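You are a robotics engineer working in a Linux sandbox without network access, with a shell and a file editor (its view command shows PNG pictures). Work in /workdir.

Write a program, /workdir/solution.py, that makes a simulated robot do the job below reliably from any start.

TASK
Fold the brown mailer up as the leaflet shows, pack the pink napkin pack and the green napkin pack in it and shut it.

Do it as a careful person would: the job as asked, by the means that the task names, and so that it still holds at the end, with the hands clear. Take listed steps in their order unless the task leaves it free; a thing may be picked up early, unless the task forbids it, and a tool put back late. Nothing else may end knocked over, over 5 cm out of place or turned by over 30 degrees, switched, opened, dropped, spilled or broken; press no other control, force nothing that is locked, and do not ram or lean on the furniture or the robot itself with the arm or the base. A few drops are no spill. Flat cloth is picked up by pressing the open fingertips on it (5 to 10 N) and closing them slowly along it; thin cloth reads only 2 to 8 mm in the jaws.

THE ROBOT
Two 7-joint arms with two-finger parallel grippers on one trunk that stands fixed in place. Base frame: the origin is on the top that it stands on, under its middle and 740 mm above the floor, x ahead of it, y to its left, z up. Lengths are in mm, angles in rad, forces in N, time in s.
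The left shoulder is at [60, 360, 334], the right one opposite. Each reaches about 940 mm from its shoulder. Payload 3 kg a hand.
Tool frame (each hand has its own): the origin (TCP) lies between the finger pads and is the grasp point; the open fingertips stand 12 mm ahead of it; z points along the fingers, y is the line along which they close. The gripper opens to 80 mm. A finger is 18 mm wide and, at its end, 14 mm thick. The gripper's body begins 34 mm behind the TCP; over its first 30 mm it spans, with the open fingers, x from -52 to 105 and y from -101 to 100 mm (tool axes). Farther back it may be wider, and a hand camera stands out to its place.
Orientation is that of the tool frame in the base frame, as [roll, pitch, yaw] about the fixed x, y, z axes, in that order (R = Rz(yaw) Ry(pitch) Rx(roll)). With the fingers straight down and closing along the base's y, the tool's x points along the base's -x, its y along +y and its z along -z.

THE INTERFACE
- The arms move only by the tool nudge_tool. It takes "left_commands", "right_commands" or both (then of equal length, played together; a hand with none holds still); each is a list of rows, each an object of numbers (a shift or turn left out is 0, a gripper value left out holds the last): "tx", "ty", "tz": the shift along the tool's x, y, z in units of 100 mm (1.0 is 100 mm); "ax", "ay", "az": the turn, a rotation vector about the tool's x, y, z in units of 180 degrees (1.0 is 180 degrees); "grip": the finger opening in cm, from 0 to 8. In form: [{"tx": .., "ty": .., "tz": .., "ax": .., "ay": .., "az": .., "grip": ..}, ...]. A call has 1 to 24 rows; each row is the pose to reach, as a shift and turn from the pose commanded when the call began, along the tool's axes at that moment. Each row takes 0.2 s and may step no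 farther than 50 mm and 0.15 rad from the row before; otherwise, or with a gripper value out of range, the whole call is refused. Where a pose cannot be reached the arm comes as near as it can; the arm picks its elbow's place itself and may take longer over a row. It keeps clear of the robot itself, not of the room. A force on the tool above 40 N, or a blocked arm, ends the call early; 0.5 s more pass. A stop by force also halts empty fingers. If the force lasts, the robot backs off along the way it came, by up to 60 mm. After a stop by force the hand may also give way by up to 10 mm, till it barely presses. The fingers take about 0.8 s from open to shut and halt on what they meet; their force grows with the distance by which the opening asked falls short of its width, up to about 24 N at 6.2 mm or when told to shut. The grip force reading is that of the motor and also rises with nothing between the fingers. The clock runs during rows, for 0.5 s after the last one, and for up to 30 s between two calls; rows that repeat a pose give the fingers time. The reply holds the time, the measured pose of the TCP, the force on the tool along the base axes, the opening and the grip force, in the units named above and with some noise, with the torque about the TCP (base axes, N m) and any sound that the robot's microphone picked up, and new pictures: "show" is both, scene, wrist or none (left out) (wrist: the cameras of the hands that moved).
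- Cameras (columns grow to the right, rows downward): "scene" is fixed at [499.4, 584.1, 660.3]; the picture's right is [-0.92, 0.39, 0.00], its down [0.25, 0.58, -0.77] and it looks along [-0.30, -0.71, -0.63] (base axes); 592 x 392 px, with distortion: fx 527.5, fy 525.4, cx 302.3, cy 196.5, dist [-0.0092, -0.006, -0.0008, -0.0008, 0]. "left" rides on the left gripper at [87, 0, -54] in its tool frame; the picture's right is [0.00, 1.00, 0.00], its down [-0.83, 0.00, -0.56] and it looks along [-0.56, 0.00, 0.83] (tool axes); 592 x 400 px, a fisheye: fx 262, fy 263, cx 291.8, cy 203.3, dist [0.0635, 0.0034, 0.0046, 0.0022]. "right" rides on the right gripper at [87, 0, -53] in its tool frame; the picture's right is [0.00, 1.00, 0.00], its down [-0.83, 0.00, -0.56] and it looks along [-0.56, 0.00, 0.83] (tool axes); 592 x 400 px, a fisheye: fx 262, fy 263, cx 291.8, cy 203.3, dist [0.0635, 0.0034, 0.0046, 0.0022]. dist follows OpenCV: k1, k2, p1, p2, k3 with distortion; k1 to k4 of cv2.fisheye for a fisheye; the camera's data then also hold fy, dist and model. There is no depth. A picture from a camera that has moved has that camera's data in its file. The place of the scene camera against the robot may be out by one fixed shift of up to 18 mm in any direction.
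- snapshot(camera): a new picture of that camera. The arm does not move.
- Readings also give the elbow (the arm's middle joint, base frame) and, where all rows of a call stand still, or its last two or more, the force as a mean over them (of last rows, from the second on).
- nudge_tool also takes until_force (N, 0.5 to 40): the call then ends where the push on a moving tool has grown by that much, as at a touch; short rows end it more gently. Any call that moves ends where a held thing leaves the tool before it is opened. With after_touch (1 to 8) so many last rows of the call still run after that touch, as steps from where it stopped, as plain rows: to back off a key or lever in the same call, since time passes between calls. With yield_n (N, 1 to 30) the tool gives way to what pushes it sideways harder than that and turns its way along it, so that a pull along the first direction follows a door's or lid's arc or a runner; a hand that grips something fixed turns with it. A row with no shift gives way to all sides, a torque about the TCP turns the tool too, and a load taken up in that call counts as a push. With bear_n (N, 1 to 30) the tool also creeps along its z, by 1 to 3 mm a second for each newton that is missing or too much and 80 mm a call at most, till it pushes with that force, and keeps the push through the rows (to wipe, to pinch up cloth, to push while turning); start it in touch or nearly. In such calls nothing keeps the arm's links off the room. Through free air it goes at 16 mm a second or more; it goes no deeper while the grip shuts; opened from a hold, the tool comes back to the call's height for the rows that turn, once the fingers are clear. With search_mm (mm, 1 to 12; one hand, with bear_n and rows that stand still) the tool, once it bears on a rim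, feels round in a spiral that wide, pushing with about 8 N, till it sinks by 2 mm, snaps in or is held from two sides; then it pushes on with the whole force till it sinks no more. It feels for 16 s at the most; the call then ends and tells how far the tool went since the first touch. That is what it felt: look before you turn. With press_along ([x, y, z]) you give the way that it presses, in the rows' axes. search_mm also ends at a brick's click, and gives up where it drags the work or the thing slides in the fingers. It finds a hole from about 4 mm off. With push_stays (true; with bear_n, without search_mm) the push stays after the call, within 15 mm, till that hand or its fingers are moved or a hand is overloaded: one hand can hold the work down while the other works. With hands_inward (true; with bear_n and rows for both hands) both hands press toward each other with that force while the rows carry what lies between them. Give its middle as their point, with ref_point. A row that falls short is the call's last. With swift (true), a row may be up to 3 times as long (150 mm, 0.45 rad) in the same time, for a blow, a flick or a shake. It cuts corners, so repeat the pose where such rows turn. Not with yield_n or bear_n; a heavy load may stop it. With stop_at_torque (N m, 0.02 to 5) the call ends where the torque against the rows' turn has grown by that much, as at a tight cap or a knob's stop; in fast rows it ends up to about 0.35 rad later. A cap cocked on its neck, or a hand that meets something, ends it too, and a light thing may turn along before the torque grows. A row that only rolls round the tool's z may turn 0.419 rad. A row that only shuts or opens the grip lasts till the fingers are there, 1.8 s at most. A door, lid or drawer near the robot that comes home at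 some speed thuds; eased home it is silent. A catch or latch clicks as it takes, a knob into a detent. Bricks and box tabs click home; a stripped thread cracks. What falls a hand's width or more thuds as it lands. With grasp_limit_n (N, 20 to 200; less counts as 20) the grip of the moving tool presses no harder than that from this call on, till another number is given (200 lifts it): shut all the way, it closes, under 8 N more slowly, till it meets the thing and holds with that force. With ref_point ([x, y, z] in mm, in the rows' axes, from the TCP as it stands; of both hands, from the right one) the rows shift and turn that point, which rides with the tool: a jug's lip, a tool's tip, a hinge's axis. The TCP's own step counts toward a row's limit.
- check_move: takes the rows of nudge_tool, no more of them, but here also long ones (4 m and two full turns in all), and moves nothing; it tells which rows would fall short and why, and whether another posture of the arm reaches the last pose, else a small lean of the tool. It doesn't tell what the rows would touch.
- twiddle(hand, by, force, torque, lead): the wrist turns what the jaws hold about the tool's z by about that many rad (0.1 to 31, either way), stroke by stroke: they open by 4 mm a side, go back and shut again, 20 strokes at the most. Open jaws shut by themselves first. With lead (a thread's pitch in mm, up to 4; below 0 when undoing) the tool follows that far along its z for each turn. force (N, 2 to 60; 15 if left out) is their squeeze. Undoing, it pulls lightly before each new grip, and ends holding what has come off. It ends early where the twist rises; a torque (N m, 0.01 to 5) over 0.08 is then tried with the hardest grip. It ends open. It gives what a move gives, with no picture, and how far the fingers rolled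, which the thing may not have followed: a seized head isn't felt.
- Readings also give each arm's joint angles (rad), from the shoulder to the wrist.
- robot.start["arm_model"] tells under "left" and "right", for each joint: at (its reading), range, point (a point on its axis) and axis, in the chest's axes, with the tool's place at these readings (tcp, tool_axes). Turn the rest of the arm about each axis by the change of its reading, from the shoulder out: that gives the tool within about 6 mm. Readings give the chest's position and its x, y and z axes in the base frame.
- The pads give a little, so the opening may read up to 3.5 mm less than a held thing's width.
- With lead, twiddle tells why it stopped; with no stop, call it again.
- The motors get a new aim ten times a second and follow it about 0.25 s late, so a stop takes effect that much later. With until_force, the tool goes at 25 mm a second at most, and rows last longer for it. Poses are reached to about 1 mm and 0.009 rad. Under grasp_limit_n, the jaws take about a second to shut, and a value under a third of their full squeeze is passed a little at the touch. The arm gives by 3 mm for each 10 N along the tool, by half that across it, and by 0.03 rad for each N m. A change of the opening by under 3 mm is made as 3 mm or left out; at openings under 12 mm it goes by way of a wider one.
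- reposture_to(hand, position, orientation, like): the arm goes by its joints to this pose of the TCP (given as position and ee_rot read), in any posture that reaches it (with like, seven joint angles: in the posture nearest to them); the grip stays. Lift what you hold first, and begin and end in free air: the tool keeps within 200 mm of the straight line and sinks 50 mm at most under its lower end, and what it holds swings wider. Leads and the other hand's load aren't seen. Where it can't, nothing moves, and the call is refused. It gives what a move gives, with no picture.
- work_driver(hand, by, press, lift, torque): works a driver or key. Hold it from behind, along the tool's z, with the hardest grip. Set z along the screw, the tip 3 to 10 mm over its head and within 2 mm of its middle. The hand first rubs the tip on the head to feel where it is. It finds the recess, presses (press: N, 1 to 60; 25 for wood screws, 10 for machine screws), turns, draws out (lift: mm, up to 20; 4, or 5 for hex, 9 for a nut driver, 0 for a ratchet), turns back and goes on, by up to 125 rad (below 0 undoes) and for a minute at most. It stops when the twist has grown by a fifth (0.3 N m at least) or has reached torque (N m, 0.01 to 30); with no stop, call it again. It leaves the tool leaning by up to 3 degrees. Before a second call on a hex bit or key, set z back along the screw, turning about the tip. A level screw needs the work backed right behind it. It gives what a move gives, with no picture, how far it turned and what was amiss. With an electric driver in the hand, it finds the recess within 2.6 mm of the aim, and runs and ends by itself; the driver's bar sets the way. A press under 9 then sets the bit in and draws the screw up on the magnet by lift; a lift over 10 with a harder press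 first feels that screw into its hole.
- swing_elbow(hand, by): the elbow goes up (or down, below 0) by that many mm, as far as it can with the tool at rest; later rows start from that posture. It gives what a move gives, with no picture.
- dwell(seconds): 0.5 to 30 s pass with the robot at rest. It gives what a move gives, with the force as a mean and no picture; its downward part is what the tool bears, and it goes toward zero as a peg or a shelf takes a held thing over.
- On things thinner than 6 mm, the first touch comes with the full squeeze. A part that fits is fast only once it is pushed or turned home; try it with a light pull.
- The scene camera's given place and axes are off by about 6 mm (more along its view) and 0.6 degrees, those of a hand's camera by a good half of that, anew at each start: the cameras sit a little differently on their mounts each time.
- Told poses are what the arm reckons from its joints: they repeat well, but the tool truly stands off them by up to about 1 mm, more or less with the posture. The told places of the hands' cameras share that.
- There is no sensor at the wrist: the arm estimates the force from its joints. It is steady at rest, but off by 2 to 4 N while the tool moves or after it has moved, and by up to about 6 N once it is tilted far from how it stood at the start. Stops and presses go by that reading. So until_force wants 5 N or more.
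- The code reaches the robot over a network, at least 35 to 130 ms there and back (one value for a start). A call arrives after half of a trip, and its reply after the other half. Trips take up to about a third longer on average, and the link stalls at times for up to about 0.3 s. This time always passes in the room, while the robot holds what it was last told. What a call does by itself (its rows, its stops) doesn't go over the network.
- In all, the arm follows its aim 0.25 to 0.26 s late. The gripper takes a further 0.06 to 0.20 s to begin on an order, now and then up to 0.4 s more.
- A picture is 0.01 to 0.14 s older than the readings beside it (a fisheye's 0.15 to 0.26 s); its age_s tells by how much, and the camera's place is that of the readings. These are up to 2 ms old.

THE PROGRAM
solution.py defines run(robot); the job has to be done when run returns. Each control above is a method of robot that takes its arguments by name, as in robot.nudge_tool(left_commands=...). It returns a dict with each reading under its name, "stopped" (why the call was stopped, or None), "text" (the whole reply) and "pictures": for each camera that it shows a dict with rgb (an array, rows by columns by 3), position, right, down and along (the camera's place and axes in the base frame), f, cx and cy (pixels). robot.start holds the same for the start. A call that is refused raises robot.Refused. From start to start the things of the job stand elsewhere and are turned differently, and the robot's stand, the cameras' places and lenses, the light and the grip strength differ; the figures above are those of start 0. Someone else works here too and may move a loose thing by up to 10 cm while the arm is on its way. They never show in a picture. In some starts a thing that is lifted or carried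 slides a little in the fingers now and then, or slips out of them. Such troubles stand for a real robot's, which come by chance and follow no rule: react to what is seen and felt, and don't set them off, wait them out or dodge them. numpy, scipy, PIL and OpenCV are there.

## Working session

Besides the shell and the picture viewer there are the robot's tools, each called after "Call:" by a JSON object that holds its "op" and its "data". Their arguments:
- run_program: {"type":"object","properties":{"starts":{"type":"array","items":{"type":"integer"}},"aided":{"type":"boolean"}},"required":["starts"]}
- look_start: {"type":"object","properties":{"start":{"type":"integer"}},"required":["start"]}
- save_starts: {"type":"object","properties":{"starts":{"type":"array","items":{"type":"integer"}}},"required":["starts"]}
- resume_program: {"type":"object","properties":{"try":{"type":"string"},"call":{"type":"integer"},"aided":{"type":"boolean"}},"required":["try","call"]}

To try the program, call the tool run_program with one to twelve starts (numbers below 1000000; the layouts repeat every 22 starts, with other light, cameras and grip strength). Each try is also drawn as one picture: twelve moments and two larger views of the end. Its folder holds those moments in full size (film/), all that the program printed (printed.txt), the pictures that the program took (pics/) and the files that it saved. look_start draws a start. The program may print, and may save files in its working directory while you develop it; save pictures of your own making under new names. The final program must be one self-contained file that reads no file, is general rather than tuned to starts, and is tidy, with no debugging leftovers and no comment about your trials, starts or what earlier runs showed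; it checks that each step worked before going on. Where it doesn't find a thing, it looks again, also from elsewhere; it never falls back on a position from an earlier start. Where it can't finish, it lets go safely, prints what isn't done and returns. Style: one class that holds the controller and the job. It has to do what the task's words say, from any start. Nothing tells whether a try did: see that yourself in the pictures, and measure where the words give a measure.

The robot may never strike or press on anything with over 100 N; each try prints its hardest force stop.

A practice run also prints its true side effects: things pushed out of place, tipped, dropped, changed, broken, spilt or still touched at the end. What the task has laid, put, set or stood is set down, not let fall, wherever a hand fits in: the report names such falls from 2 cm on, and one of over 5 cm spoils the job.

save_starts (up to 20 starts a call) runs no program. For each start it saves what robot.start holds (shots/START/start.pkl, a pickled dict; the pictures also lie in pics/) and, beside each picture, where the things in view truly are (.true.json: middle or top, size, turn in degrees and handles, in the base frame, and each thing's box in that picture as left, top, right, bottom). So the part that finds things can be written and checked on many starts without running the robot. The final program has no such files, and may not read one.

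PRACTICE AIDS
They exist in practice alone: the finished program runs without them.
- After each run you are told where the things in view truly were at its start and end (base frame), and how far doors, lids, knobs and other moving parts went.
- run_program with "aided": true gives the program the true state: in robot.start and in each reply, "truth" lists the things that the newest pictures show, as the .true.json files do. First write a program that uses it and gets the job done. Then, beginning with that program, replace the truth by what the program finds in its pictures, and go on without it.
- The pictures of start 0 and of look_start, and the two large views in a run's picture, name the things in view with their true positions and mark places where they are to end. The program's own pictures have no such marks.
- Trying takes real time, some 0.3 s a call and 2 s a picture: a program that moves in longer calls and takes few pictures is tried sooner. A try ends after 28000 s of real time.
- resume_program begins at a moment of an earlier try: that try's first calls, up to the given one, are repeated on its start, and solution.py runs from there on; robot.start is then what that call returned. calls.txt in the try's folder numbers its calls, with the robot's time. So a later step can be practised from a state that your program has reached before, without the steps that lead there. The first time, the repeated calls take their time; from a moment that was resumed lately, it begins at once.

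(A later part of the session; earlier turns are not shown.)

```bash
cd /workdir/dev; ls; wc -l parts/*; cat parts/1_head.py parts/2_arm.py
```

```text
cam.py
ck
dbg.py
dl.py
dry.py
dryall.sh
dryjob.py
drysum.sh
e1.py
e10.py
e11.py
e12.py
e13.py
e14.py
e15.py
e16.py
e2.py
e3.py
e4.py
e5.py
e6.py
e7.py
e8.py
e9.py
ed.py
geo.py
kin.py
lib0.py
lock.py
log.pkl
mk.sh
mock.py
mont.py
old
parts
pl.py
rd.py
t1.py
t2.py
t3.py
t4.py
t5.py
t6.py
t7.py
vt.py
x1.py
x2.py
x3.py
x4.py
x5.py
x6.py
x7.py
x8.py
x9.py
  220 parts/1_head.py
  261 parts/2_arm.py
  142 parts/3_move.py
  307 parts/4_see.py
  187 parts/5_strokes.py
  451 parts/6_job.py
 1568 total
"""Fold a roll-end mailer, pack two napkin packs in it and shut it, with two arms.

Lengths are in mm, joint angles in rad and all other angles in degrees. Poses are 4 x 4
matrices. The mailer's frame lies under the middle of its base, y towards the lid, z up.
A stroke is a list of legs, and a leg is a list of (tool pose, finger opening).
"""
import itertools

import cv2
import numpy as np
from scipy.ndimage import map_coordinates
from scipy.optimize import least_squares
from scipy.sparse.csgraph import dijkstra
from scipy.spatial.transform import Rotation

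HANDS = ("left", "right")
OTHER = {"left": "right", "right": "left"}
SIDES = {"left": -1, "right": 1}
UP = np.array([0.0, 0.0, 1.0])
EYE = np.eye(4)
FLIP_X = np.diag([-1.0, 1, 1, 1])
FLIP_Y = np.diag([1.0, -1, 1, 1])


def unit(vector):
    vector = np.asarray(vector, float)
    return vector / np.linalg.norm(vector, axis=-1, keepdims=True)


def cos_sin(angle):
    return np.cos(np.radians(angle)), np.sin(np.radians(angle))


def pose(point=(0, 0, 0), turn=(0, 0, 0)):
    """The pose with this origin and rotation vector."""
    result = np.eye(4)
    result[:3, :3] = cv2.Rodrigues(np.radians(np.array(turn, float)))[0]
    result[:3, 3] = point
    return result


def about(point, turn):
    """A turn about an axis through a point."""
    return pose(point, turn) @ pose(np.negative(point))


def lying(place):
    """Poses on the table for places (..., 3) given as x, y and yaw."""
    place = np.asarray(place, float)
    cos, sin = cos_sin(place[..., 2])
    result = np.tile(EYE, place.shape[:-1] + (1, 1))
    result[..., 0, 0] = result[..., 1, 1] = cos
    result[..., 1, 0], result[..., 0, 1] = sin, -sin
    result[..., :2, 3] = place[..., :2]
    return result


def carry(frame, points):
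    """Points (n, 3) of one or more frames, in the frames' parent."""
    return points @ frame[..., :3, :3].swapaxes(-1, -2) + frame[..., None, :3, 3]


def grid(*axes):
    return np.array(list(itertools.product(*axes)), float)


def wrap(angle):
    return (angle + 180) % 360 - 180


def tool(tip, along, camera):
    """The tool pose with the middle of the fingertips at tip."""
    along = unit(along)
    camera = unit(camera - along * (along @ camera))
    result = np.eye(4)
    result[:3] = np.column_stack([camera, np.cross(along, camera), along, tip - 12 * along])
    return result


def jaws(point, lean, toward, camera, across=0):
    """A hand that closes along toward and leans that way; point lies across from its tips' middle."""
    toward = np.array([*toward, 0.0])
    cos, sin = cos_sin(lean)
    tip = np.asarray(point) - across * (cos * toward - sin * UP)
    return tool(tip, -sin * toward - cos * UP, camera * np.cross(toward, UP))


def tipped(point, lean, toward):
    """A hand that has its camera on the side toward and leans that way."""
    toward = np.array([*toward, 0.0])
    cos, sin = cos_sin(lean)
    return tool(np.asarray(point, float), -sin * toward - cos * UP, toward)


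def shifted(leg, x=0, y=0, z=0, gap=None):
    """A leg of one pose: the last pose of leg, shifted."""
    return [(pose((x, y, z)) @ leg[-1][0], leg[-1][1] if gap is None else gap)]


def mirrored(stroke, side):
    """A stroke written for the mailer's right side, on the given side."""
    return [[(FLIP_X @ aim @ FLIP_Y if side < 0 else aim, gap) for aim, gap in leg] for leg in stroke]


def distance(first, second):
    """The shift and the turn between two poses."""
    cos = (np.trace(first[:3, :3].T @ second[:3, :3]) - 1) / 2
    return np.linalg.norm(second[:3, 3] - first[:3, 3]), np.degrees(np.arccos(np.clip(cos, -1, 1)))


def between(first, second, step, turn):
    """Evenly spaced poses after first, up to second."""
    count = int(max(1, np.ceil(np.max(np.divide(distance(first, second), (step, turn))))))
    swing = Rotation.from_matrix(first[:3, :3].T @ second[:3, :3]).as_rotvec(degrees=True)
    shift = second[:3, 3] - first[:3, 3]
    return [pose(shift * share) @ first @ pose(turn=swing * share)
            for share in np.arange(1, count + 1) / count]


# The right arm (the left one is its mirror image): joints, and balls that stand for its links.
SHOULDER = np.array([60.0, -360.0, 0.0])
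LOWEST = np.array([-2.862, -1.728, -2.862, 0.105, -2.862, -0.576, -3.648])
HIGHEST = np.array([2.862, 1.728, 2.862, 3.037, 2.862, 3.124, 2.077])
JOINT_SIGN = np.array([1.0, 1, 1, -1, 1, -1, 1])
JOINT_ZERO = np.array([0, 0, 0, 0, 0, np.pi, np.pi / 4])
LINKS = [pose(turn=(twist, 0, 0)) @ pose((length, 0, offset)) for length, twist, offset in (
    (0, 0, 334), (0, -90, 0), (0, 90, 316), (82.5, 90, 0), (-82.5, -90, 384), (0, 90, 0), (88, 90, 0))]
FLANGE = pose((0, 0, 207.2), (0, 0, 135))
BALLS = np.array([  # link, x, y, z, radius
    (0, 0, 0, 30, 80), (0, 0, 0, 110, 62), (0, -90, 0, 20, 85),
    (1, 0, 0, -150, 57), (1, 0, -40, -75, 62), (1, 0, -75, 0, 66),
    (2, 0, 0, 0, 60), (2, 0, 0, 75, 66), (2, 0, -75, 40, 62), (2, 0, -170, 0, 57),
    (3, 0, 0, -90, 57), (3, 41, 30, -45, 62), (3, 82, 60, 0, 64),
    (4, 0, 0, 60, 64), (4, -41, 55, 30, 62), (4, -82, 115, 0, 57),
    (5, 0, 10, -215, 57), (5, 0, 45, -165, 44), (5, 0, 76, -120, 35), (5, 0, 95, -70, 38),
    (5, 0, 70, 0, 54), (5, 0, 97, -5, 50),
    (6, 0, 0, 5, 57), (6, 44, 15, 0, 54), (6, 88, -15, 0, 50), (6, 88, 45, 0, 51),
    (7, 0, 0, 78, 49), (7, 55, 55, 84, 24),
    (8, 0, 0, -70, 38), (8, 0, 36, -70, 38), (8, 0, -36, -70, 38), (8, 0, 70, -58, 34),
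    (8, 0, -70, -58, 34), (8, 0, 72, -80, 34), (8, 0, -72, -80, 34), (8, -40, 0, -70, 26),
    (8, 94, 0, -70, 21), (8, 62, 0, -84, 15), (8, 0, 0, -10, 24),
    (8, 0, 45, -8, 22), (8, 0, -45, -8, 22)], float)
BALL_LINK, BALL_RADIUS = BALLS[:, 0].astype(int), BALLS[:, 4]
BALL_CENTRE = np.column_stack([BALLS[:, 1:4], np.ones(len(BALLS))])
ROOT, OUTER, WRIST, HAND = BALL_LINK <= 2, BALL_LINK >= 3, BALL_LINK >= 5, BALL_LINK == 8
SWIVELS = (0, -0.35, 0.35, -0.7, 0.7, -1.1, 1.1)
HOME = tipped((170, -750, 330), 0, (-1, 0))
LENS = np.array([87.0, 0.0, -54.0])  # a hand's camera, in the tool's frame
AMPLE = 22  # a clearance that needs no bettering
TALLEST = 270  # nothing on the table is taller
JUT = 20  # a fingertip gets under card that juts this far over the table's edge
INLAND = [(0, 0, 55)]  # the middle of the folded mailer keeps this far from the table's edge

# Obstacles are boxes: frame, lowest corner, highest corner.
POST = [(EYE, (-44, -44, 0), (44, 44, 80)), (EYE, (-100, -32, 75), (55, 32, 110)),
        (EYE, (-20, -20, 0), (20, 20, 1000))]
ARM_FEET = [(EYE, (-95, y - 90, 0), (135, y + 90, 300)) for y in (-360, 360)]

# The mailer's blank: for each panel its parent, a point and the axis of its crease, and its outline.
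CARD = 3.0
PANELS = {
    "base": (None, None, None, [(-98.2, -59), (98.2, -59), (98.2, 59), (-98.2, 59)]),
    "front wall": ("base", (0, -59), (-1, 0), [(-94.8, -116.7), (94.8, -116.7), (94.8, -59), (-94.8, -59)]),
    "back wall": ("base", (0, 59), (1, 0), [(-94.8, 59), (94.8, 59), (94.8, 117.7), (-94.8, 117.7)]),
    "lid": ("back wall", (0, 117.7), (1, 0), [(-86, 117.7), (86, 117.7), (86, 232.3), (-86, 232.3)]),
    "tuck": ("lid", (0, 232.3), (1, 0), [(80.5, 232.3), (80.5, 264), (75, 278), (61, 283.3),
                                         (-61, 283.3), (-75, 278), (-80.5, 264), (-80.5, 232.3)])}
EAR = [(94.8, 61.5), (145, 61.5), (148, 64.5), (148, 98), (124, 112), (94.8, 114)]
SIDE_PANELS = {
    "front ear": ("front wall", [(x, -y) for x, y in EAR]),
    "back ear": ("back wall", EAR),
    "outer wall": ("base", [(98.2, -59.3), (157.3, -59.3), (157.3, 59.3), (98.2, 59.3)]),
    "wall top": ("{} outer wall", [(157.3, -55), (164.2, -55), (164.2, 55), (157.3, 55)]),
    "inner wall": ("{} wall top", [(164.2, -55), (219.5, -52.5), (219.5, 52.5), (164.2, 55)]),
    "wing": ("lid", [(86, 121), (98, 125), (113, 136), (126, 152), (134.5, 168), (134.5, 206), (86, 224)])}
PANELS.update({
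    f"{side} {name}": (parent.format(side), (sign * outline[0][0], 0), (0, -sign),
                       [(sign * x, y) for x, y in outline])
    for side, sign in SIDES.items() for name, (parent, outline) in SIDE_PANELS.items()})
LID, TUCK = 114.6, 51.7  # their lengths
SET = 0.595  # the share of its widest fold that a crease keeps
WING_SET = 83  # a wing folded less than this lands on the side wall
PACK = np.array([105.0, 52.0, 16.0])
COLOURS = ("pink", "green")

# The kinds of pixels, and their tints: log(red / green) and log(blue / green), less the table's.
UNSEEN, TABLE, FLOOR, WHITE, BROWN, PINK, GREEN = range(7)
TINTS = np.array([(0, 0), (0.04, -0.175), (0.19, -0.23), (0.39, -0.5), (0.48, -0.13), (-0.12, -0.45)], np.float32)
ROOM = (TABLE, FLOOR)
FRINGE = 0.8  # a thing's colour spreads by so many pixels past its edge
GOOD_MATCH, FAIR_MATCH = 0.012, 0.06  # shares of a silhouette that a picture may belie
OVERVIEWS = ((70, -600), 180, -4, 450), ((260, -150), 180, 6, 480)  # target, bearing, tilt, distance
CELL = 2  # the map of the table's plane
MAP = np.stack(np.meshgrid(np.arange(-600, 900, CELL), np.arange(-1100, 1100, CELL), 0, indexing="ij"), -1)[:, :, 0]


class Setback(Exception):
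    """A step did not go as it should."""


class MailerJob:
    """The controller and the job."""

    def __init__(self, robot):
        self.robot = robot
        self.reading = dict(robot.start)
        self.aim = {hand: self.measured(hand) for hand in HANDS}
        self.place = None
        self.angles = dict.fromkeys(PANELS, 0.0)
        self.packs = {}
        self.carried = None
        self.blank_rings = np.array([self.rings(outline, CARD) for *_, outline in PANELS.values()])
        self.table_tints = {}
        self.mounts = dict.fromkeys(HANDS, EYE)
        # Until it has been surveyed, the table counts as endless and as covered with tall things.
        self.table = np.array([(1.0, 0.0, 9999.0)])
        self.clutter = np.full(MAP.shape[:2], -999.0)
        self.seen_angles = dict(self.angles)
        self.packed = {}

    # ---------------------------------------------------------------- the arms' model

    @staticmethod
    def link_frames(joints):
        """The frames of the right arm's links and tool for postures (..., 7)."""
        angle = joints * JOINT_SIGN + JOINT_ZERO
        frames = np.empty(joints.shape[:-1] + (9, 4, 4))
        frames[..., 0, :, :] = pose(SHOULDER)
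        for index, link in enumerate(LINKS):
            parent = frames[..., index, :, :]
            frame = (parent.reshape(-1, 4) @ link).reshape(parent.shape)
            cos, sin = np.cos(angle[..., index, None]), np.sin(angle[..., index, None])
            frames[..., index + 1, :, 0] = frame[..., 0] * cos + frame[..., 1] * sin
            frames[..., index + 1, :, 1] = frame[..., 1] * cos - frame[..., 0] * sin
            frames[..., index + 1, :, 2:] = frame[..., 2:]
        frames[..., 8, :, :] = frames[..., 7, :, :] @ FLANGE
        return frames

    @staticmethod
    def as_right(hand, frame):
        return FLIP_Y @ frame @ FLIP_Y if hand == "left" else frame

    def follow(self, hand, joints, goal, rounds=3, free=np.ones(7)):
        """The postures that the arm takes on its way to goal, and by how much they miss it."""
        goal = self.as_right(hand, goal)
        for done in range(rounds + 1):
            frames = self.link_frames(joints)
            tcp = frames[..., 8, :, :]
            shift = goal[..., :3, 3] - tcp[..., :3, 3]
            if done == rounds:
                askew = np.abs(tcp[..., :3, :3] - goal[..., :3, :3]).max((-1, -2))
                return joints, np.linalg.norm(shift, axis=-1) + 100 * askew
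            turn = np.cross(tcp[..., :3, :3], goal[..., :3, :3], axis=-2).sum(-1) / 2
            axes = frames[..., 1:8, :3, 2] * (JOINT_SIGN * free)[:, None]
            arms = tcp[..., None, :3, 3] - frames[..., 1:8, :3, 3]
            effect = np.concatenate([np.cross(axes, arms) / 1000, axes], -1)
            wanted = np.concatenate([shift / 1000, turn], -1)[..., None]
            step = (effect @ np.linalg.solve(effect.swapaxes(-1, -2) @ effect + 3e-5 * np.eye(6), wanted))[..., 0]
            joints = joints + step / np.maximum(1, 2 * np.abs(step).max(-1, keepdims=True))

    def posture(self, hand, goal, swivel):
        """Elbow-up postures for goal, with the upper arm rolled by swivel."""
        own = self.as_right(hand, goal)
        wrist = own[..., :3, 3] - 207 * own[..., :3, 2] - SHOULDER
        reach = np.hypot(wrist[..., 0], wrist[..., 1])
        joints = np.zeros(np.broadcast(reach, swivel).shape + (7,))
        joints[..., 1] = np.clip((reach - 480) / 350, -0.7, 1.2)
        joints[..., 0] = np.arctan2(wrist[..., 1], wrist[..., 0]) - 0.9 * np.asarray(swivel)
        joints[..., 2] = swivel
        joints[..., 3] = np.clip(3.7 - reach / 340, 0.8, 2.8)
        joints[..., 5] = np.pi - joints[..., 1] - joints[..., 3]
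        axes = self.link_frames(joints)[..., 8, :3, :3].swapaxes(-1, -2) @ own[..., :3, :3]
        joints[..., 6] = np.arctan2(axes[..., 1, 0] - axes[..., 0, 1], axes[..., 0, 0] + axes[..., 1, 1])
        return self.unwound(self.follow(hand, joints, goal, 9, np.arange(7) != 2)[0])

    @staticmethod
    def unwound(joints):
        middle = (LOWEST[6] + HIGHEST[6]) / 2
        joints[..., 6] = middle + np.radians(wrap(np.degrees(joints[..., 6] - middle)))
        return joints

    def joints(self, hand):
        return np.array(self.reading[f"{hand}_joint angles"], float)

    def balls(self, hand, joints):
        frames = self.link_frames(joints)[..., BALL_LINK, :3, :]
        return np.einsum("...kij,kj->...ki", frames, BALL_CENTRE) * (1, SIDES[hand], 1)

    @staticmethod
    def ball_gaps(first, second, first_radius=BALL_RADIUS, second_radius=BALL_RADIUS):
        squares = ((first ** 2).sum(-1)[..., None] + (second ** 2).sum(-1)[..., None, :]
                   - 2 * first @ second.swapaxes(-1, -2))
        return np.sqrt(np.maximum(squares, 0)) - first_radius[:, None] - second_radius

    @staticmethod
    def box_gap(points, radius, boxes):
        """The least distance of balls (..., n, 3) from the boxes; below 0 inside."""
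        least = np.full(points.shape[:-2], 999.0)
        for frame, low, high in boxes:
            local = (points - frame[..., None, :3, 3]) @ frame[..., :3, :3]
            out = np.maximum(np.subtract(low, local), local - high)
            gap = np.linalg.norm(np.maximum(out, 0), axis=-1) + np.minimum(out.max(-1), 0) - radius
            least = np.minimum(least, gap.min(-1, initial=999))
        return least

    def table_gap(self, balls, which):
        balls = balls[..., which, :]
        return (np.hypot(np.minimum(self.on_table(balls), 0), np.maximum(balls[..., 2], 0)) - BALL_RADIUS[which]).min(-1)

    def clutter_gap(self, points, radius):
        """The least distance of balls (..., n, 3) from what else stands on the table."""
        cell = np.clip((points[..., :2] - MAP[0, 0, :2]) / CELL, 0, np.subtract(MAP.shape[:2], 1)).astype(int)
        beside, above = self.clutter[cell[..., 0], cell[..., 1]], points[..., 2] - TALLEST
        inside = np.minimum(np.maximum(beside, above), 0)
        return (np.hypot(np.maximum(beside, 0), np.maximum(above, 0)) + inside - radius).min(-1)

    def clearance(self, joints, balls):
        """How far postures keep from their joints' ends, themselves, the table and the furniture."""
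        arm = OUTER & ~HAND
        own = self.ball_gaps(balls[..., WRIST, :], balls[..., ROOT, :], BALL_RADIUS[WRIST], BALL_RADIUS[ROOT])
        return np.min([400 * np.minimum(joints - LOWEST, HIGHEST - joints).min(-1), own.min((-1, -2)),
                       self.table_gap(balls, arm),
                       self.box_gap(balls[..., OUTER, :], BALL_RADIUS[OUTER], POST),
                       self.clutter_gap(balls[..., OUTER, :], BALL_RADIUS[OUTER])], 0)

    def apart(self, first, second):
        """The distance between the arms; a stroke itself keeps the two hands apart."""
        return (self.ball_gaps(first, second) + 60 * np.outer(HAND, HAND)).min((-1, -2))

    # ---------------------------------------------------------------- the mailer's model

    @staticmethod
    def panel_frames(angles):
        """For each panel, what takes it from the flat blank to its place in the mailer's frame."""
        frames = {None: EYE}
        for name, (parent, point, axis, _) in PANELS.items():
            fold = about((*point, CARD / 2), np.array([*axis, 0]) * angles[name]) if parent else EYE
            frames[name] = frames[parent] @ fold
        return frames

    def outlines(self, angles, step=30):
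        """Points round each panel, in the mailer's frame."""
        frames, points = self.panel_frames(angles), {}
        for name, (*_, outline) in PANELS.items():
            corners = np.array([(x, y, CARD / 2) for x, y in outline])
            points[name] = carry(frames[name], np.vstack([
                np.linspace(start, end, int(np.linalg.norm(end - start) / step) + 1, endpoint=False)
                for start, end in zip(corners, np.roll(corners, -1, 0))]))
        return points

    def card_boxes(self, frame, shrink=0):
        """Boxes round the panels that stand up."""
        return [(frame, points.min(0) + shrink, points.max(0) - shrink)
                for points in self.outlines(self.angles).values() if points[:, 2].max() > 20]

    def pack_boxes(self, but=None):
        return [(lying(place), PACK * (-0.5, -0.5, 0), PACK * (0.5, 0.5, 1))
                for colour, place in self.packs.items() if colour != but]

    def on_table(self, points):
        """How far points (..., 2 or 3) lie inside the table's edges."""
        return (self.table[:, 2] - points[..., :2] @ self.table[:, :2].T).min(-1)

    def room(self, places):
        """How much room the mailer has at these places, and how safely it lies on the table."""
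        frames = lying(places)
        points = np.vstack(list(self.outlines(self.angles).values()))
        weight = carry(frames, points.mean(0)[None])[..., 0, :]
        standing = carry(frames, points[points[:, 2] > 8])
        return np.min([self.on_table(weight) - 10, self.on_table(frames[..., :3, 3]) - 10,
                       self.clutter_gap(carry(frames, points), 0),
                       self.box_gap(carry(frames, points), 0, self.pack_boxes()),
                       self.box_gap(standing, 0, POST + ARM_FEET)], 0)

    # ---------------------------------------------------------------- planning

    @staticmethod
    def landmarks(stroke):
        """Enough poses along a stroke to plan it by."""
        kept = [stroke[0][0][0]]
        for leg in stroke:
            aims = [kept[-1]] + [aim for aim, _ in leg]
            for aim in [aim for pair in zip(aims, aims[1:]) for aim in between(*pair, 25, 7)]:
                if np.max(np.divide(distance(kept[-1], aim), (45, 13))) > 1:
                    kept.append(aim)
            if np.max(np.divide(distance(kept[-1], aims[-1]), (10, 3))) > 1:
                kept.append(aims[-1])
        return np.array(kept)

    def sweep(self, hand, paths, frames, joints=None):
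        """Clearance, first posture and balls for tool paths (n, k, 4, 4), for each swivel."""
        if joints is None:
            joints = self.posture(hand, paths[:, None, 0], SWIVELS)
        first, swept, least = joints, [], 999
        arm, boxes = OUTER & ~HAND, self.card_boxes(EYE)
        for index in range(paths.shape[1]):
            joints, miss = self.follow(hand, joints, paths[:, None, index])
            balls = self.balls(hand, joints)
            card = [(frames[:, None, min(index, frames.shape[1] - 1)], low, high) for _, low, high in boxes]
            least = np.minimum(least, np.min([
                self.clearance(joints, balls), np.where(miss > 3, -miss, 999),
                self.box_gap(balls[..., arm, :], BALL_RADIUS[arm], card) + 12], 0))
            swept.append(balls)
        return least, first, np.stack(swept, 2)

    def solo_sweep(self, hand, paths, frames, joints=None):
        """A sweep while the other arm rests."""
        least, first, swept = self.sweep(hand, paths, frames, joints)
        return np.minimum(least, self.apart(swept, self.balls(OTHER[hand], self.home_posture())).min(-1)), first, swept

    def options(self, hand, frames, ways):
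        """Sweeps of all ways to make a stroke, as (clearance, way, first posture, balls)."""
        found = []
        for way in ways:
            least, first, swept = self.sweep(hand, frames[:, None] @ self.landmarks(way), frames[:, None])
            least = np.minimum(least, 1.5 * AMPLE) - 2 * np.abs(SWIVELS)
            found += [(least[:, index], way, first[:, index], swept[:, index]) for index in range(len(SWIVELS))]
        return found

    def plan(self, frames, task):
        """The clearance that a task leaves at each frame, and the best choices at the first one.

        A task is the working hand, the ways to make each of its strokes, the ways in which the
        other hand may hold the mailer meanwhile (none: it rests), and the points of the mailer
        that have to lie so far inside the table's edge (below 0: outside), each as x, y and how far.
        """
        hand, strokes, holds, _ = task
        work = [self.options(hand, frames, ways) for ways in strokes]
        resting = self.balls(OTHER[hand], self.home_posture())
        holders = self.options(OTHER[hand], frames, holds) or [
            (np.full(len(frames), 999.0), None, [None], np.tile(resting, (len(frames), 1, 1, 1)))]
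        best, chosen = np.full(len(frames), -999.0), None
        for least, hold, hold_posture, hold_balls in holders:
            least, choice = np.minimum(least, self.jut(frames, task)), [(hold, hold_posture[0])]
            for options in work:
                top, pick = np.full(len(frames), -999.0), None
                for own, way, posture, balls in options:
                    value = np.minimum(own, least)
                    live = value > np.maximum(top, best)
                    if live.any():
                        gap = self.apart(balls[live], hold_balls[live, -1:]).min(1)
                        value[live] = np.minimum(value[live], gap)
                        if live[0] and value[0] > top[0]:
                            pick = (way, posture[0])
                        top[live] = np.maximum(top[live], value[live])
                least = np.minimum(least, top)
                choice.append(pick)
            if least[0] > best[0]:
                chosen = choice
            best = np.maximum(best, least)
        return best, chosen

    def jut(self, frames, task):
        """By how much a task's points lie farther inside the table's edge than they must, or outside."""
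        points = np.reshape(task[3], (-1, 3))
        spare = np.sign(points[:, 2]) * (self.on_table(carry(frames, points * (1, 1, 0))) - points[:, 2])
        return spare.min(1, initial=2 * AMPLE)

    def grasp_plan(self, hand, colour, leans):
        """The clearance, stroke and first posture of the best way, however odd, to take up a pack."""
        frame, mailer = lying(self.packs[colour]), lying(self.place)
        boxes = self.card_boxes(mailer)
        best = (-999, None, None)
        for lean, end in itertools.product(leans, (1, -1)):
            stroke = self.pick_stroke(end, lean)
            path = frame @ self.landmarks(stroke)
            seeds = np.tile(self.posture(hand, path[0], 0), (75, 1))
            swing, seeds[:, 2], seeds[:, 4] = grid((-1.1, 0, 1.1), (-1.1, -0.5, 0, 0.5, 1.1), (-2.2, -1, 0, 1, 2.2)).T
            seeds[:, 0] += swing
            seeds[:, 3] = np.minimum(seeds[:, 3], 2.8)
            seeds = self.unwound(self.follow(hand, seeds, path[0], 20)[0])
            least, _, swept = self.solo_sweep(hand, path[None], mailer[None, None], seeds[None])
            least = np.minimum(least[0], self.box_gap(swept[0][..., HAND, :], BALL_RADIUS[HAND], boxes).min(-1) + 10)
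            score = np.minimum(least, 1.5 * AMPLE) - np.abs(seeds[:, [2, 4]]) @ (2, 3) - abs(lean) / 3
            if least[score.argmax()] > 0 and score.max() > best[0]:
                best = (score.max(), stroke, seeds[score.argmax()])
        return best

    def home_posture(self):
        return self.posture("right", HOME, 0)
```

```bash
cd /workdir/dev; cat parts/3_move.py parts/5_strokes.py
```

```text
    # ---------------------------------------------------------------- moving

    def call(self, control, **arguments):
        reply = getattr(self.robot, control)(**arguments)
        self.reading.update(reply)
        return reply

    def measured(self, hand):
        turn = Rotation.from_euler("xyz", self.reading[f"{hand}_ee_rot"]).as_rotvec(degrees=True)
        return pose(self.reading[f"{hand}_position"], turn)

    def opening(self, hand):
        return self.reading[f"{hand}_gripper_width"]

    def wait(self, seconds):
        self.call("dwell", seconds=seconds)

    def move(self, hand, leg, step=40, turn=8, frame=None, laden=False, **options):
        """Take the tool along a leg (of the mailer's frame, unless told), by such steps a row.

        Gives what was heard. Unless the hand is laden, card may come and go between its fingers.
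        """
        frame = lying(self.place) if frame is None else frame
        rows = [(self.aim[hand], None)]
        for aim, gap in leg:
            rows += [(part, gap) for part in between(rows[-1][0], frame @ aim, step, turn)]
        rows, heard = rows[1:], ""
        while rows:
            batch = rows[:24]
            reply = self.call("nudge_tool", **{f"{hand}_commands": [self.row(hand, *row) for row in batch]}, **options)
            heard += str(reply.get("heard") or "")
            stop = reply["stopped"]
            if stop:
                self.aim[hand] = self.measured(hand)
                if laden or "left the tool" not in stop:
                    raise Setback(f"the {hand} hand was {stop}")
                rows = rows[np.argmin([sum(distance(self.aim[hand], aim)) for aim, _ in batch]):]
                continue
            self.aim[hand], rows = batch[-1][0], rows[24:]
            give = 5 + 0.4 * np.linalg.norm(reply[f"{hand}_contact_force"])
            if distance(self.aim[hand], self.measured(hand))[0] > give:
                self.aim[hand] = self.measured(hand)
                raise Setback(f"the {hand} hand fell short of its aim")
        return heard

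    def row(self, hand, aim, gap):
        change = np.linalg.inv(self.aim[hand]) @ aim
        turn = Rotation.from_matrix(change[:3, :3]).as_rotvec() / np.pi
        row = dict(zip(("tx", "ty", "tz", "ax", "ay", "az"), map(float, [*change[:3, 3] / 100, *turn])))
        return row if gap is None else {**row, "grip": float(gap) / 10}

    def grip(self, hand, gap, **options):
        return self.move(hand, [(self.aim[hand], gap)], frame=EYE, **options)

    def rise(self, hand, height):
        self.move(hand, shifted([(self.aim[hand], None)], z=height), step=25, frame=EYE)

    def route(self, hand, goal):
        """Postures that lead from the present one to goal, clear of everything."""
        start = self.joints(hand)
        ends = self.as_right(hand, self.link_frames(np.array([start, goal]))[:, 8])
        lifts = np.array([pose(lift) for lift in ((0, 0, 80), (0, 0, 170), (80, 0, 170), (-60, 0, 170),
                                                  (0, 80, 170), (0, -80, 170))])
        lifted = np.vstack([self.follow(hand, np.tile(joints, (len(lifts), 1)), lifts @ end, 6)[0]
                            for joints, end in zip((start, goal), ends)])
        aloft = np.array([tipped((x, -SIDES[hand] * y, 360), 0, (-1, 0))
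                          for x, y in grid((330, 480), (0, 250, 500))])
        high = np.vstack([self.posture(hand, aloft, 0), self.home_posture()])
        rolled = [np.append(joints[:6], roll) for joints in high for roll in (start[6], goal[6])]
        nodes = np.array([start, goal, *lifted, *rolled])
        boxes = self.pack_boxes(self.carried) + ([] if self.place is None else self.card_boxes(lying(self.place)))
        other = self.balls(OTHER[hand], self.joints(OTHER[hand]))

        def gaps(joints):
            balls = self.balls(hand, joints)
            return np.stack([self.clearance(joints, balls), self.ball_gaps(balls, other).min((-1, -2)),
                             self.box_gap(balls[:, OUTER], BALL_RADIUS[OUTER] + 45 * bool(self.carried), boxes),
                             self.table_gap(balls, HAND) - 10], -1), balls[:, HAND].mean(1)

        def gaps_between(first, second):
            """The gaps along a way, and the gaps to be expected so near to its tight ends."""
            found, points = gaps(np.linspace(first, second, int(np.abs(second - first).max() * 24) + 3))
            away = np.linalg.norm(points[:, None] - end_points, axis=-1)
            return found, (end_gaps + 0.12 * away[..., None]).min(1)

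        end_gaps, end_points = gaps(nodes[:2])
        length = np.abs(nodes[:, None] - nodes).max(-1) + 0.8
        known = {}
        for wanted, give in ((1.5 * AMPLE, 2), (AMPLE / 1.5, 6), (5, 12)):
            barred = np.zeros(length.shape, bool)
            while True:
                total, before = dijkstra(length * ~barred, indices=0, return_predecessors=True)
                if np.isinf(total[1]):
                    break
                way = [1]
                while way[0]:
                    way.insert(0, before[way[0]])
                for pair in zip(way, way[1:]):
                    if pair not in known:
                        known[pair] = gaps_between(*nodes[list(pair)])
                    if (known[pair][0] < np.minimum(known[pair][1] - give, wanted)).any():
                        barred[pair] = True
                        break
                else:
                    return nodes[way]
        raise Setback(f"the {hand} arm finds no free way")

    def take_posture(self, hand, joints, like=None):
        aim = self.as_right(hand, self.link_frames(joints)[8])
        try:
            reply = self.call("reposture_to", hand=hand, position=aim[:3, 3].tolist(),
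                              orientation=Rotation.from_matrix(aim[:3, :3]).as_euler("xyz").tolist(),
                              like=(joints if like is None else like).tolist())
        except self.robot.Refused:
            self.move(hand, [(aim, None)], frame=EYE)
            return
        self.aim[hand] = self.measured(hand) if reply["stopped"] else aim
        if reply["stopped"]:
            raise Setback(f"the {hand} arm was stopped: {reply['stopped']}")

    def travel(self, hand, goal):
        """Go through free air to a posture, by hops so short that the tool's way is nearly straight."""
        if np.abs(goal - self.joints(hand)).max() < 0.03:
            return
        nodes = self.route(hand, goal)
        for start, end in zip(nodes, nodes[1:]):
            way = self.link_frames(np.linspace(start, end, 7))[:, 8, :3, 3]
            bow = np.linalg.norm(way - np.linspace(way[0], way[-1], 7), axis=1).max()
            for joints in np.linspace(start, end, int(np.sqrt(bow / 35)) + 2)[1:]:
                self.take_posture(hand, joints)
        error = self.joints(hand) - goal
        if np.abs(error).max() > 0.06:
            self.take_posture(hand, goal, goal - error)

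    def resting(self, hand):
        return np.abs(self.joints(hand) - self.home_posture()).max() < 0.25

    def rest(self, *hands):
        for hand in hands:
            if not self.resting(hand):
                self.travel(hand, self.home_posture())

    # ---------------------------------------------------------------- strokes

    @staticmethod
    def view_stroke(target, bearing, tilt, away):
        """Look at a point from so far away, from that bearing and so far off the vertical."""
        toward, (cos, sin) = cos_sin(bearing), cos_sin(tilt)
        aim = tipped((0, 0, 0), tilt - 26, toward)
        lens = np.array([*(target + away * sin * np.array(toward)), away * cos])
        return [[(pose(lens - carry(aim, LENS[None])[0]) @ aim, 80)]]

    @staticmethod
    def drag_stroke(start, way, camera):
        """Draw the flat blank along by two fingertips that lean the way they go."""
        down = [(tipped((*start, 4), 20 * camera, camera * unit(way)), 60)]
        end = shifted(down, *way)
        return [shifted(down, z=90), shifted(down, z=8), down, end, shifted(end, z=90)]

    @staticmethod
    def wall_stroke(hinge, out, length, angles, camera):
        """Get a pad under a wall where it juts over the table's edge, and push the wall up."""
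        def behind(angle):
            lean = np.interp(angle, (30, 90), (45, 26))
            cos, sin = cos_sin(angle)
            down_cos, down_sin = cos_sin(max(angle, 90 - lean))
            depth = np.interp(angle, (0, 60), (14, 12 + length / 20))
            corner = hinge + np.multiply(out, length * cos - depth * down_cos + 1.5 * sin)
            return jaws((*corner, 1.5 + length * sin - depth * down_sin - 1.5 * cos), lean, out, camera, 27), 54

        under, *push = [behind(angle) for angle in np.arange(angles[1], angles[0] - 1, -6)[::-1]]
        back = [behind(angle) for angle in np.linspace(angles[1], SET * angles[1] - 8, 6)[1:]]
        aside = np.multiply(out, 40)
        return [shifted([under], *aside, 90), shifted([under], *aside) + [under], push, back + shifted(back, *aside, 55)]

    @staticmethod
    def overfold_stroke(camera):
        """Push the lid over and press the back wall on, against its ears, so that it rests upright."""
        def behind(angle, radius, lean=26):
            cos, sin = cos_sin(angle)
            return jaws((0, 59 + radius * cos + 1.5 * sin, 1.5 + radius * sin - 1.5 * cos), lean, (0, 1), camera, -14), 0

        arc = [behind(angle, 205) for angle in range(56, 137, 10)] + [behind(134, 48, 18)]
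        press = [behind(angle, 48, 18) for angle in range(137, 159, 3)]
        return [shifted(arc[:1], z=60), arc[:1], arc + press, press[::-3] + arc[::-1] + shifted(arc[:1], z=60)]

    @staticmethod
    def press_stroke(x, y, camera):
        """Press the blank on the table with the open fingertips."""
        down = [(tipped((x, y, -4), 0, camera), 80)]
        return [shifted(down, z=100), shifted(down, z=15), down]

    @staticmethod
    def wall_hold(x, lean, camera=-1):
        """Take the front wall from above."""
        hold = [(tipped((x, -59, 27 + lean / 3), -camera * lean, (camera, 0)), 0)]
        down = shifted(hold, y=-21, z=42, gap=72) + shifted(hold, y=-21, gap=72)
        return [shifted(hold, y=-40, z=75, gap=72), down, shifted(hold, y=-8, gap=34) + shifted(hold, gap=18) + hold, shifted(hold, z=-4)]

    @staticmethod
    def front_ear_stroke():
        def behind(angle):
            cos, sin = cos_sin(angle)
            off = 1.5 + 14 * abs(sin) + 8.75 * abs(cos)
            return tipped((94.8 + 36 * cos + off * sin, -59 + 36 * sin - off * cos, 32), 0, (0, -1)), 0

        start, back = [behind(-22)], [behind(angle) for angle in (130, 110, 90, 62)]
        return [shifted(start, z=55), start, [behind(angle) for angle in range(0, 151, 15)], back + shifted(back, z=55)]

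    @staticmethod
    def swing_stroke(hinge, height, widest, lean, gap):
        """Fold a flap at the side of the lid or the back wall forward, turning the hand with it."""
        def behind(angle, radius=39):
            cos, sin = cos_sin(angle)
            turned_cos, turned_sin = cos_sin(np.clip(angle, 0, 90))
            out, back = np.array([turned_cos, -turned_sin, 0]), np.array([turned_sin, turned_cos, 0])
            touch = np.array([hinge + radius * cos + 1.5 * sin, 62 - radius * sin + 1.5 * cos, height])
            corner = 8 * np.clip((angle - 90) / 15, 0, 1)
            return tipped(touch + (14 + gap / 2) * back + corner * out, np.interp(angle, (45, 90), (27, lean)), out[:2]), gap

        start, back = shifted([behind(-25)], y=13), [behind(angle) for angle in (125, 105, 85, 62)]
        return [shifted(start, x=25, z=45), start, [behind(angle) for angle in np.linspace(-25, widest, 13)],
                back + shifted(back, x=20, y=-20, z=50)]

    @staticmethod
    def roll_stroke(y=-8):
        """Raise the side flap, fold it over the ears and pinch its tabs into their slots."""
        def finger(x, z, lean, gap=0):
            """The outer corner of the leading finger."""
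            return jaws((x, y, z), lean, (1, 0), 1, -14 - gap / 2), gap

        def flap(angle, lean):
            cos, sin = cos_sin(angle)
            radius = max(116 - angle / 5, 106)
            return finger(98.2 + radius * cos, 1.3 + radius * sin, lean)

        def over(angle, radius, lean, gap):
            cos, sin = cos_sin(angle)
            return finger(95 + radius * cos + 1.5 * sin, 63 + radius * sin - 1.5 * cos, lean, gap)

        def pinch(gap, lean, z, ask=None):
            """The outer pad lies on the outer wall; below z = 18 the palm presses on the wall top."""
            point = (99.9 + 18 * max(0, -cos_sin(lean)[1]), y, z)
            return jaws(point, lean, (1, 0), 1, gap / 2), gap if ask is None else ask

        under = [flap(22, 30)]
        lift = [flap(angle, lean) for angle, lean in ((30, 30), (40, 30), (50, 28), (60, 24), (70, 18), (80, 12), (90, 6))]
        fold = [over(*step) for step in ((105, 42, 0, 0), (120, 42, 0, 0), (135, 42, 0, 0), (150, 48, 0, 20),
                                         (165, 48, 0, 45), (178, 48, 0, 70))]
        down = [(jaws((x, y, z), 0, (1, 0), 1), gap) for x, z, gap in ((92, 45, 70), (92, 32, 70), (94.7, 26, 50))]
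        squeeze = [pinch(gap, lean, 24) for gap, lean in ((30, -8), (23, -8), (18, 0), (14, 5), (12, 8), (12, 0))]
        lock = ([pinch(12, 0, 15.5)] + [pinch(9.5, 0, 15.5, 0)] * 6 + [pinch(9.5, 0, 9, 0)] + [pinch(12, 0, 9)] * 6
                + [pinch(16, 0, 9)] * 4)
        loose = [pinch(16, 0, 22)] + shifted(squeeze, gap=44)
        return [shifted(under, x=25, z=60), shifted(under, x=25) + under, lift, fold, down, squeeze, lock, loose,
                shifted(loose, z=70)]

    @staticmethod
    def lid_point(lid, tuck=0, reach=0):
        """The middle of the card so far past the tuck's crease, as y and z."""
        (lid_cos, lid_sin), (cos, sin) = cos_sin(lid), cos_sin(lid + tuck)
        return np.array([59 - LID * lid_sin - reach * sin, 60.2 + LID * lid_cos + reach * cos])

    def kink_stroke(self, camera):
        """Take the tuck between the pads and bend it forward."""
        def held(lid, tuck, gap=0):
            return jaws((50, *self.lid_point(lid, tuck, 24)), lid + tuck, (0, -1), camera), gap

        lid = self.angles["lid"]
        start = [held(lid, -lid, 60)]
        kink = [held(-16 * share, 48 * share) for share in (0.25, 0.5, 0.75, 1)]
        back = [held(4, 26), held(1, 27, 50)]
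        return [shifted(start, z=60), start, shifted(start, gap=20) + shifted(start, gap=0), kink,
                back + shifted(back, y=-20, z=60)]

    def tuck_stroke(self, camera):
        """Fold the kinked tuck under the palm."""
        def palmed(lid, tuck, short=0):
            """The tuck's edge lies on the palm, well ahead of its middle."""
            ahead = np.interp(tuck, (30, 70), (14, 30))
            aim = jaws((0, *self.lid_point(lid, tuck, TUCK)), max(0, lid + tuck - 90), (0, -1), camera, ahead)
            return aim @ pose((0, 0, 46 - short)), 80

        lid, tuck = self.angles["lid"], self.angles["tuck"]
        start = [palmed(lid, tuck, 8)]
        fold = [palmed(np.interp(angle, (tuck, 55), (lid, 9)), angle) for angle in np.linspace(tuck, 116, 9)]
        back = [palmed(7, 88), palmed(4, 66)]
        return [shifted(start, z=60), start, fold, back + shifted(back, z=70)]

    def lid_stroke(self, camera):
        """Pinch tuck and lid together, carry them round till the tuck is in, and press the lid down."""
        def on_tuck(lid, tuck, reach, gap, lean=0):
            touch = self.lid_point(lid, tuck, reach) + 1.5 * np.array(cos_sin(lid + tuck))
            return jaws((0, *touch), lean, (0, -1), camera, gap / 2), gap

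        def on_lid(lid, back, gap, lean=0):
            touch = self.lid_point(lid) + back * np.array(cos_sin(lid - 90)) + 1.5 * np.array(cos_sin(lid))
            return jaws((0, *touch), lean, (0, -1), camera, -gap / 2), gap

        def pinched(lid, lean, tuck=128, reach=33):
            """The pose and the gap, and how far from the crease the rear fingertip lies on the lid."""
            (lid_cos, lid_sin), (cos, sin) = cos_sin(lid - lean), cos_sin(lid + tuck - lean)
            back = (-reach * cos - 1.5 * (sin - lid_sin)) / lid_cos
            aim, gap = on_lid(lid, back, reach * sin + back * lid_sin + 1.5 * (lid_cos - cos), lean)
            return (aim, gap - 2), back

        lid, tuck = self.angles["lid"], self.angles["tuck"]
        start = [on_tuck(lid, tuck, 30, 70)]
        mount = [on_tuck(2, 88, 33, 60), on_tuck(3, 105, 33, 44), on_tuck(5, 118, 33, 33), pinched(8, 0)[0]]
        ride = [pinched(lid, np.clip(lid - 30, 0, 34))[0] for lid in range(12, 73, 3)]
        back = pinched(72, 34)[1]
        loose = [on_lid(73, back, gap, lean) for gap, lean in zip(np.linspace(ride[-1][1] + 4, 70, 12), np.linspace(31, 0, 12))]
        shut = [on_lid(lid, back, 70) for lid in range(75, 93, 2)]
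        return [shifted(start, z=50), start, mount, ride, loose, shut, shifted(shut, z=80)]

    @staticmethod
    def pick_stroke(end, lean):
        """Take a pack by its long sides, nearer to one end."""
        down = [(tipped((22 * end, 0, 4 + abs(lean) / 6), lean, (end, 0)), 80)]
        return [shifted(down, z=90), shifted(down, z=24), down]

    @staticmethod
    def stow_stroke(x, rear=74.5, low=4, height=21):
        """Bring a pack that reaches so far behind and below the fingertips in along the back wall."""
        down = [(tipped((x, 57.5 - rear, height), 0, (0, -1)), 0)]
        over = shifted(down, z=67 + low - height)
        loose = shifted(down, z=0.5, gap=60)
        return [shifted(over, y=-40, z=45), shifted(over, y=-20) + over, down, loose,
                shifted(loose, z=50) + shifted(loose, y=-40, z=95)]
```

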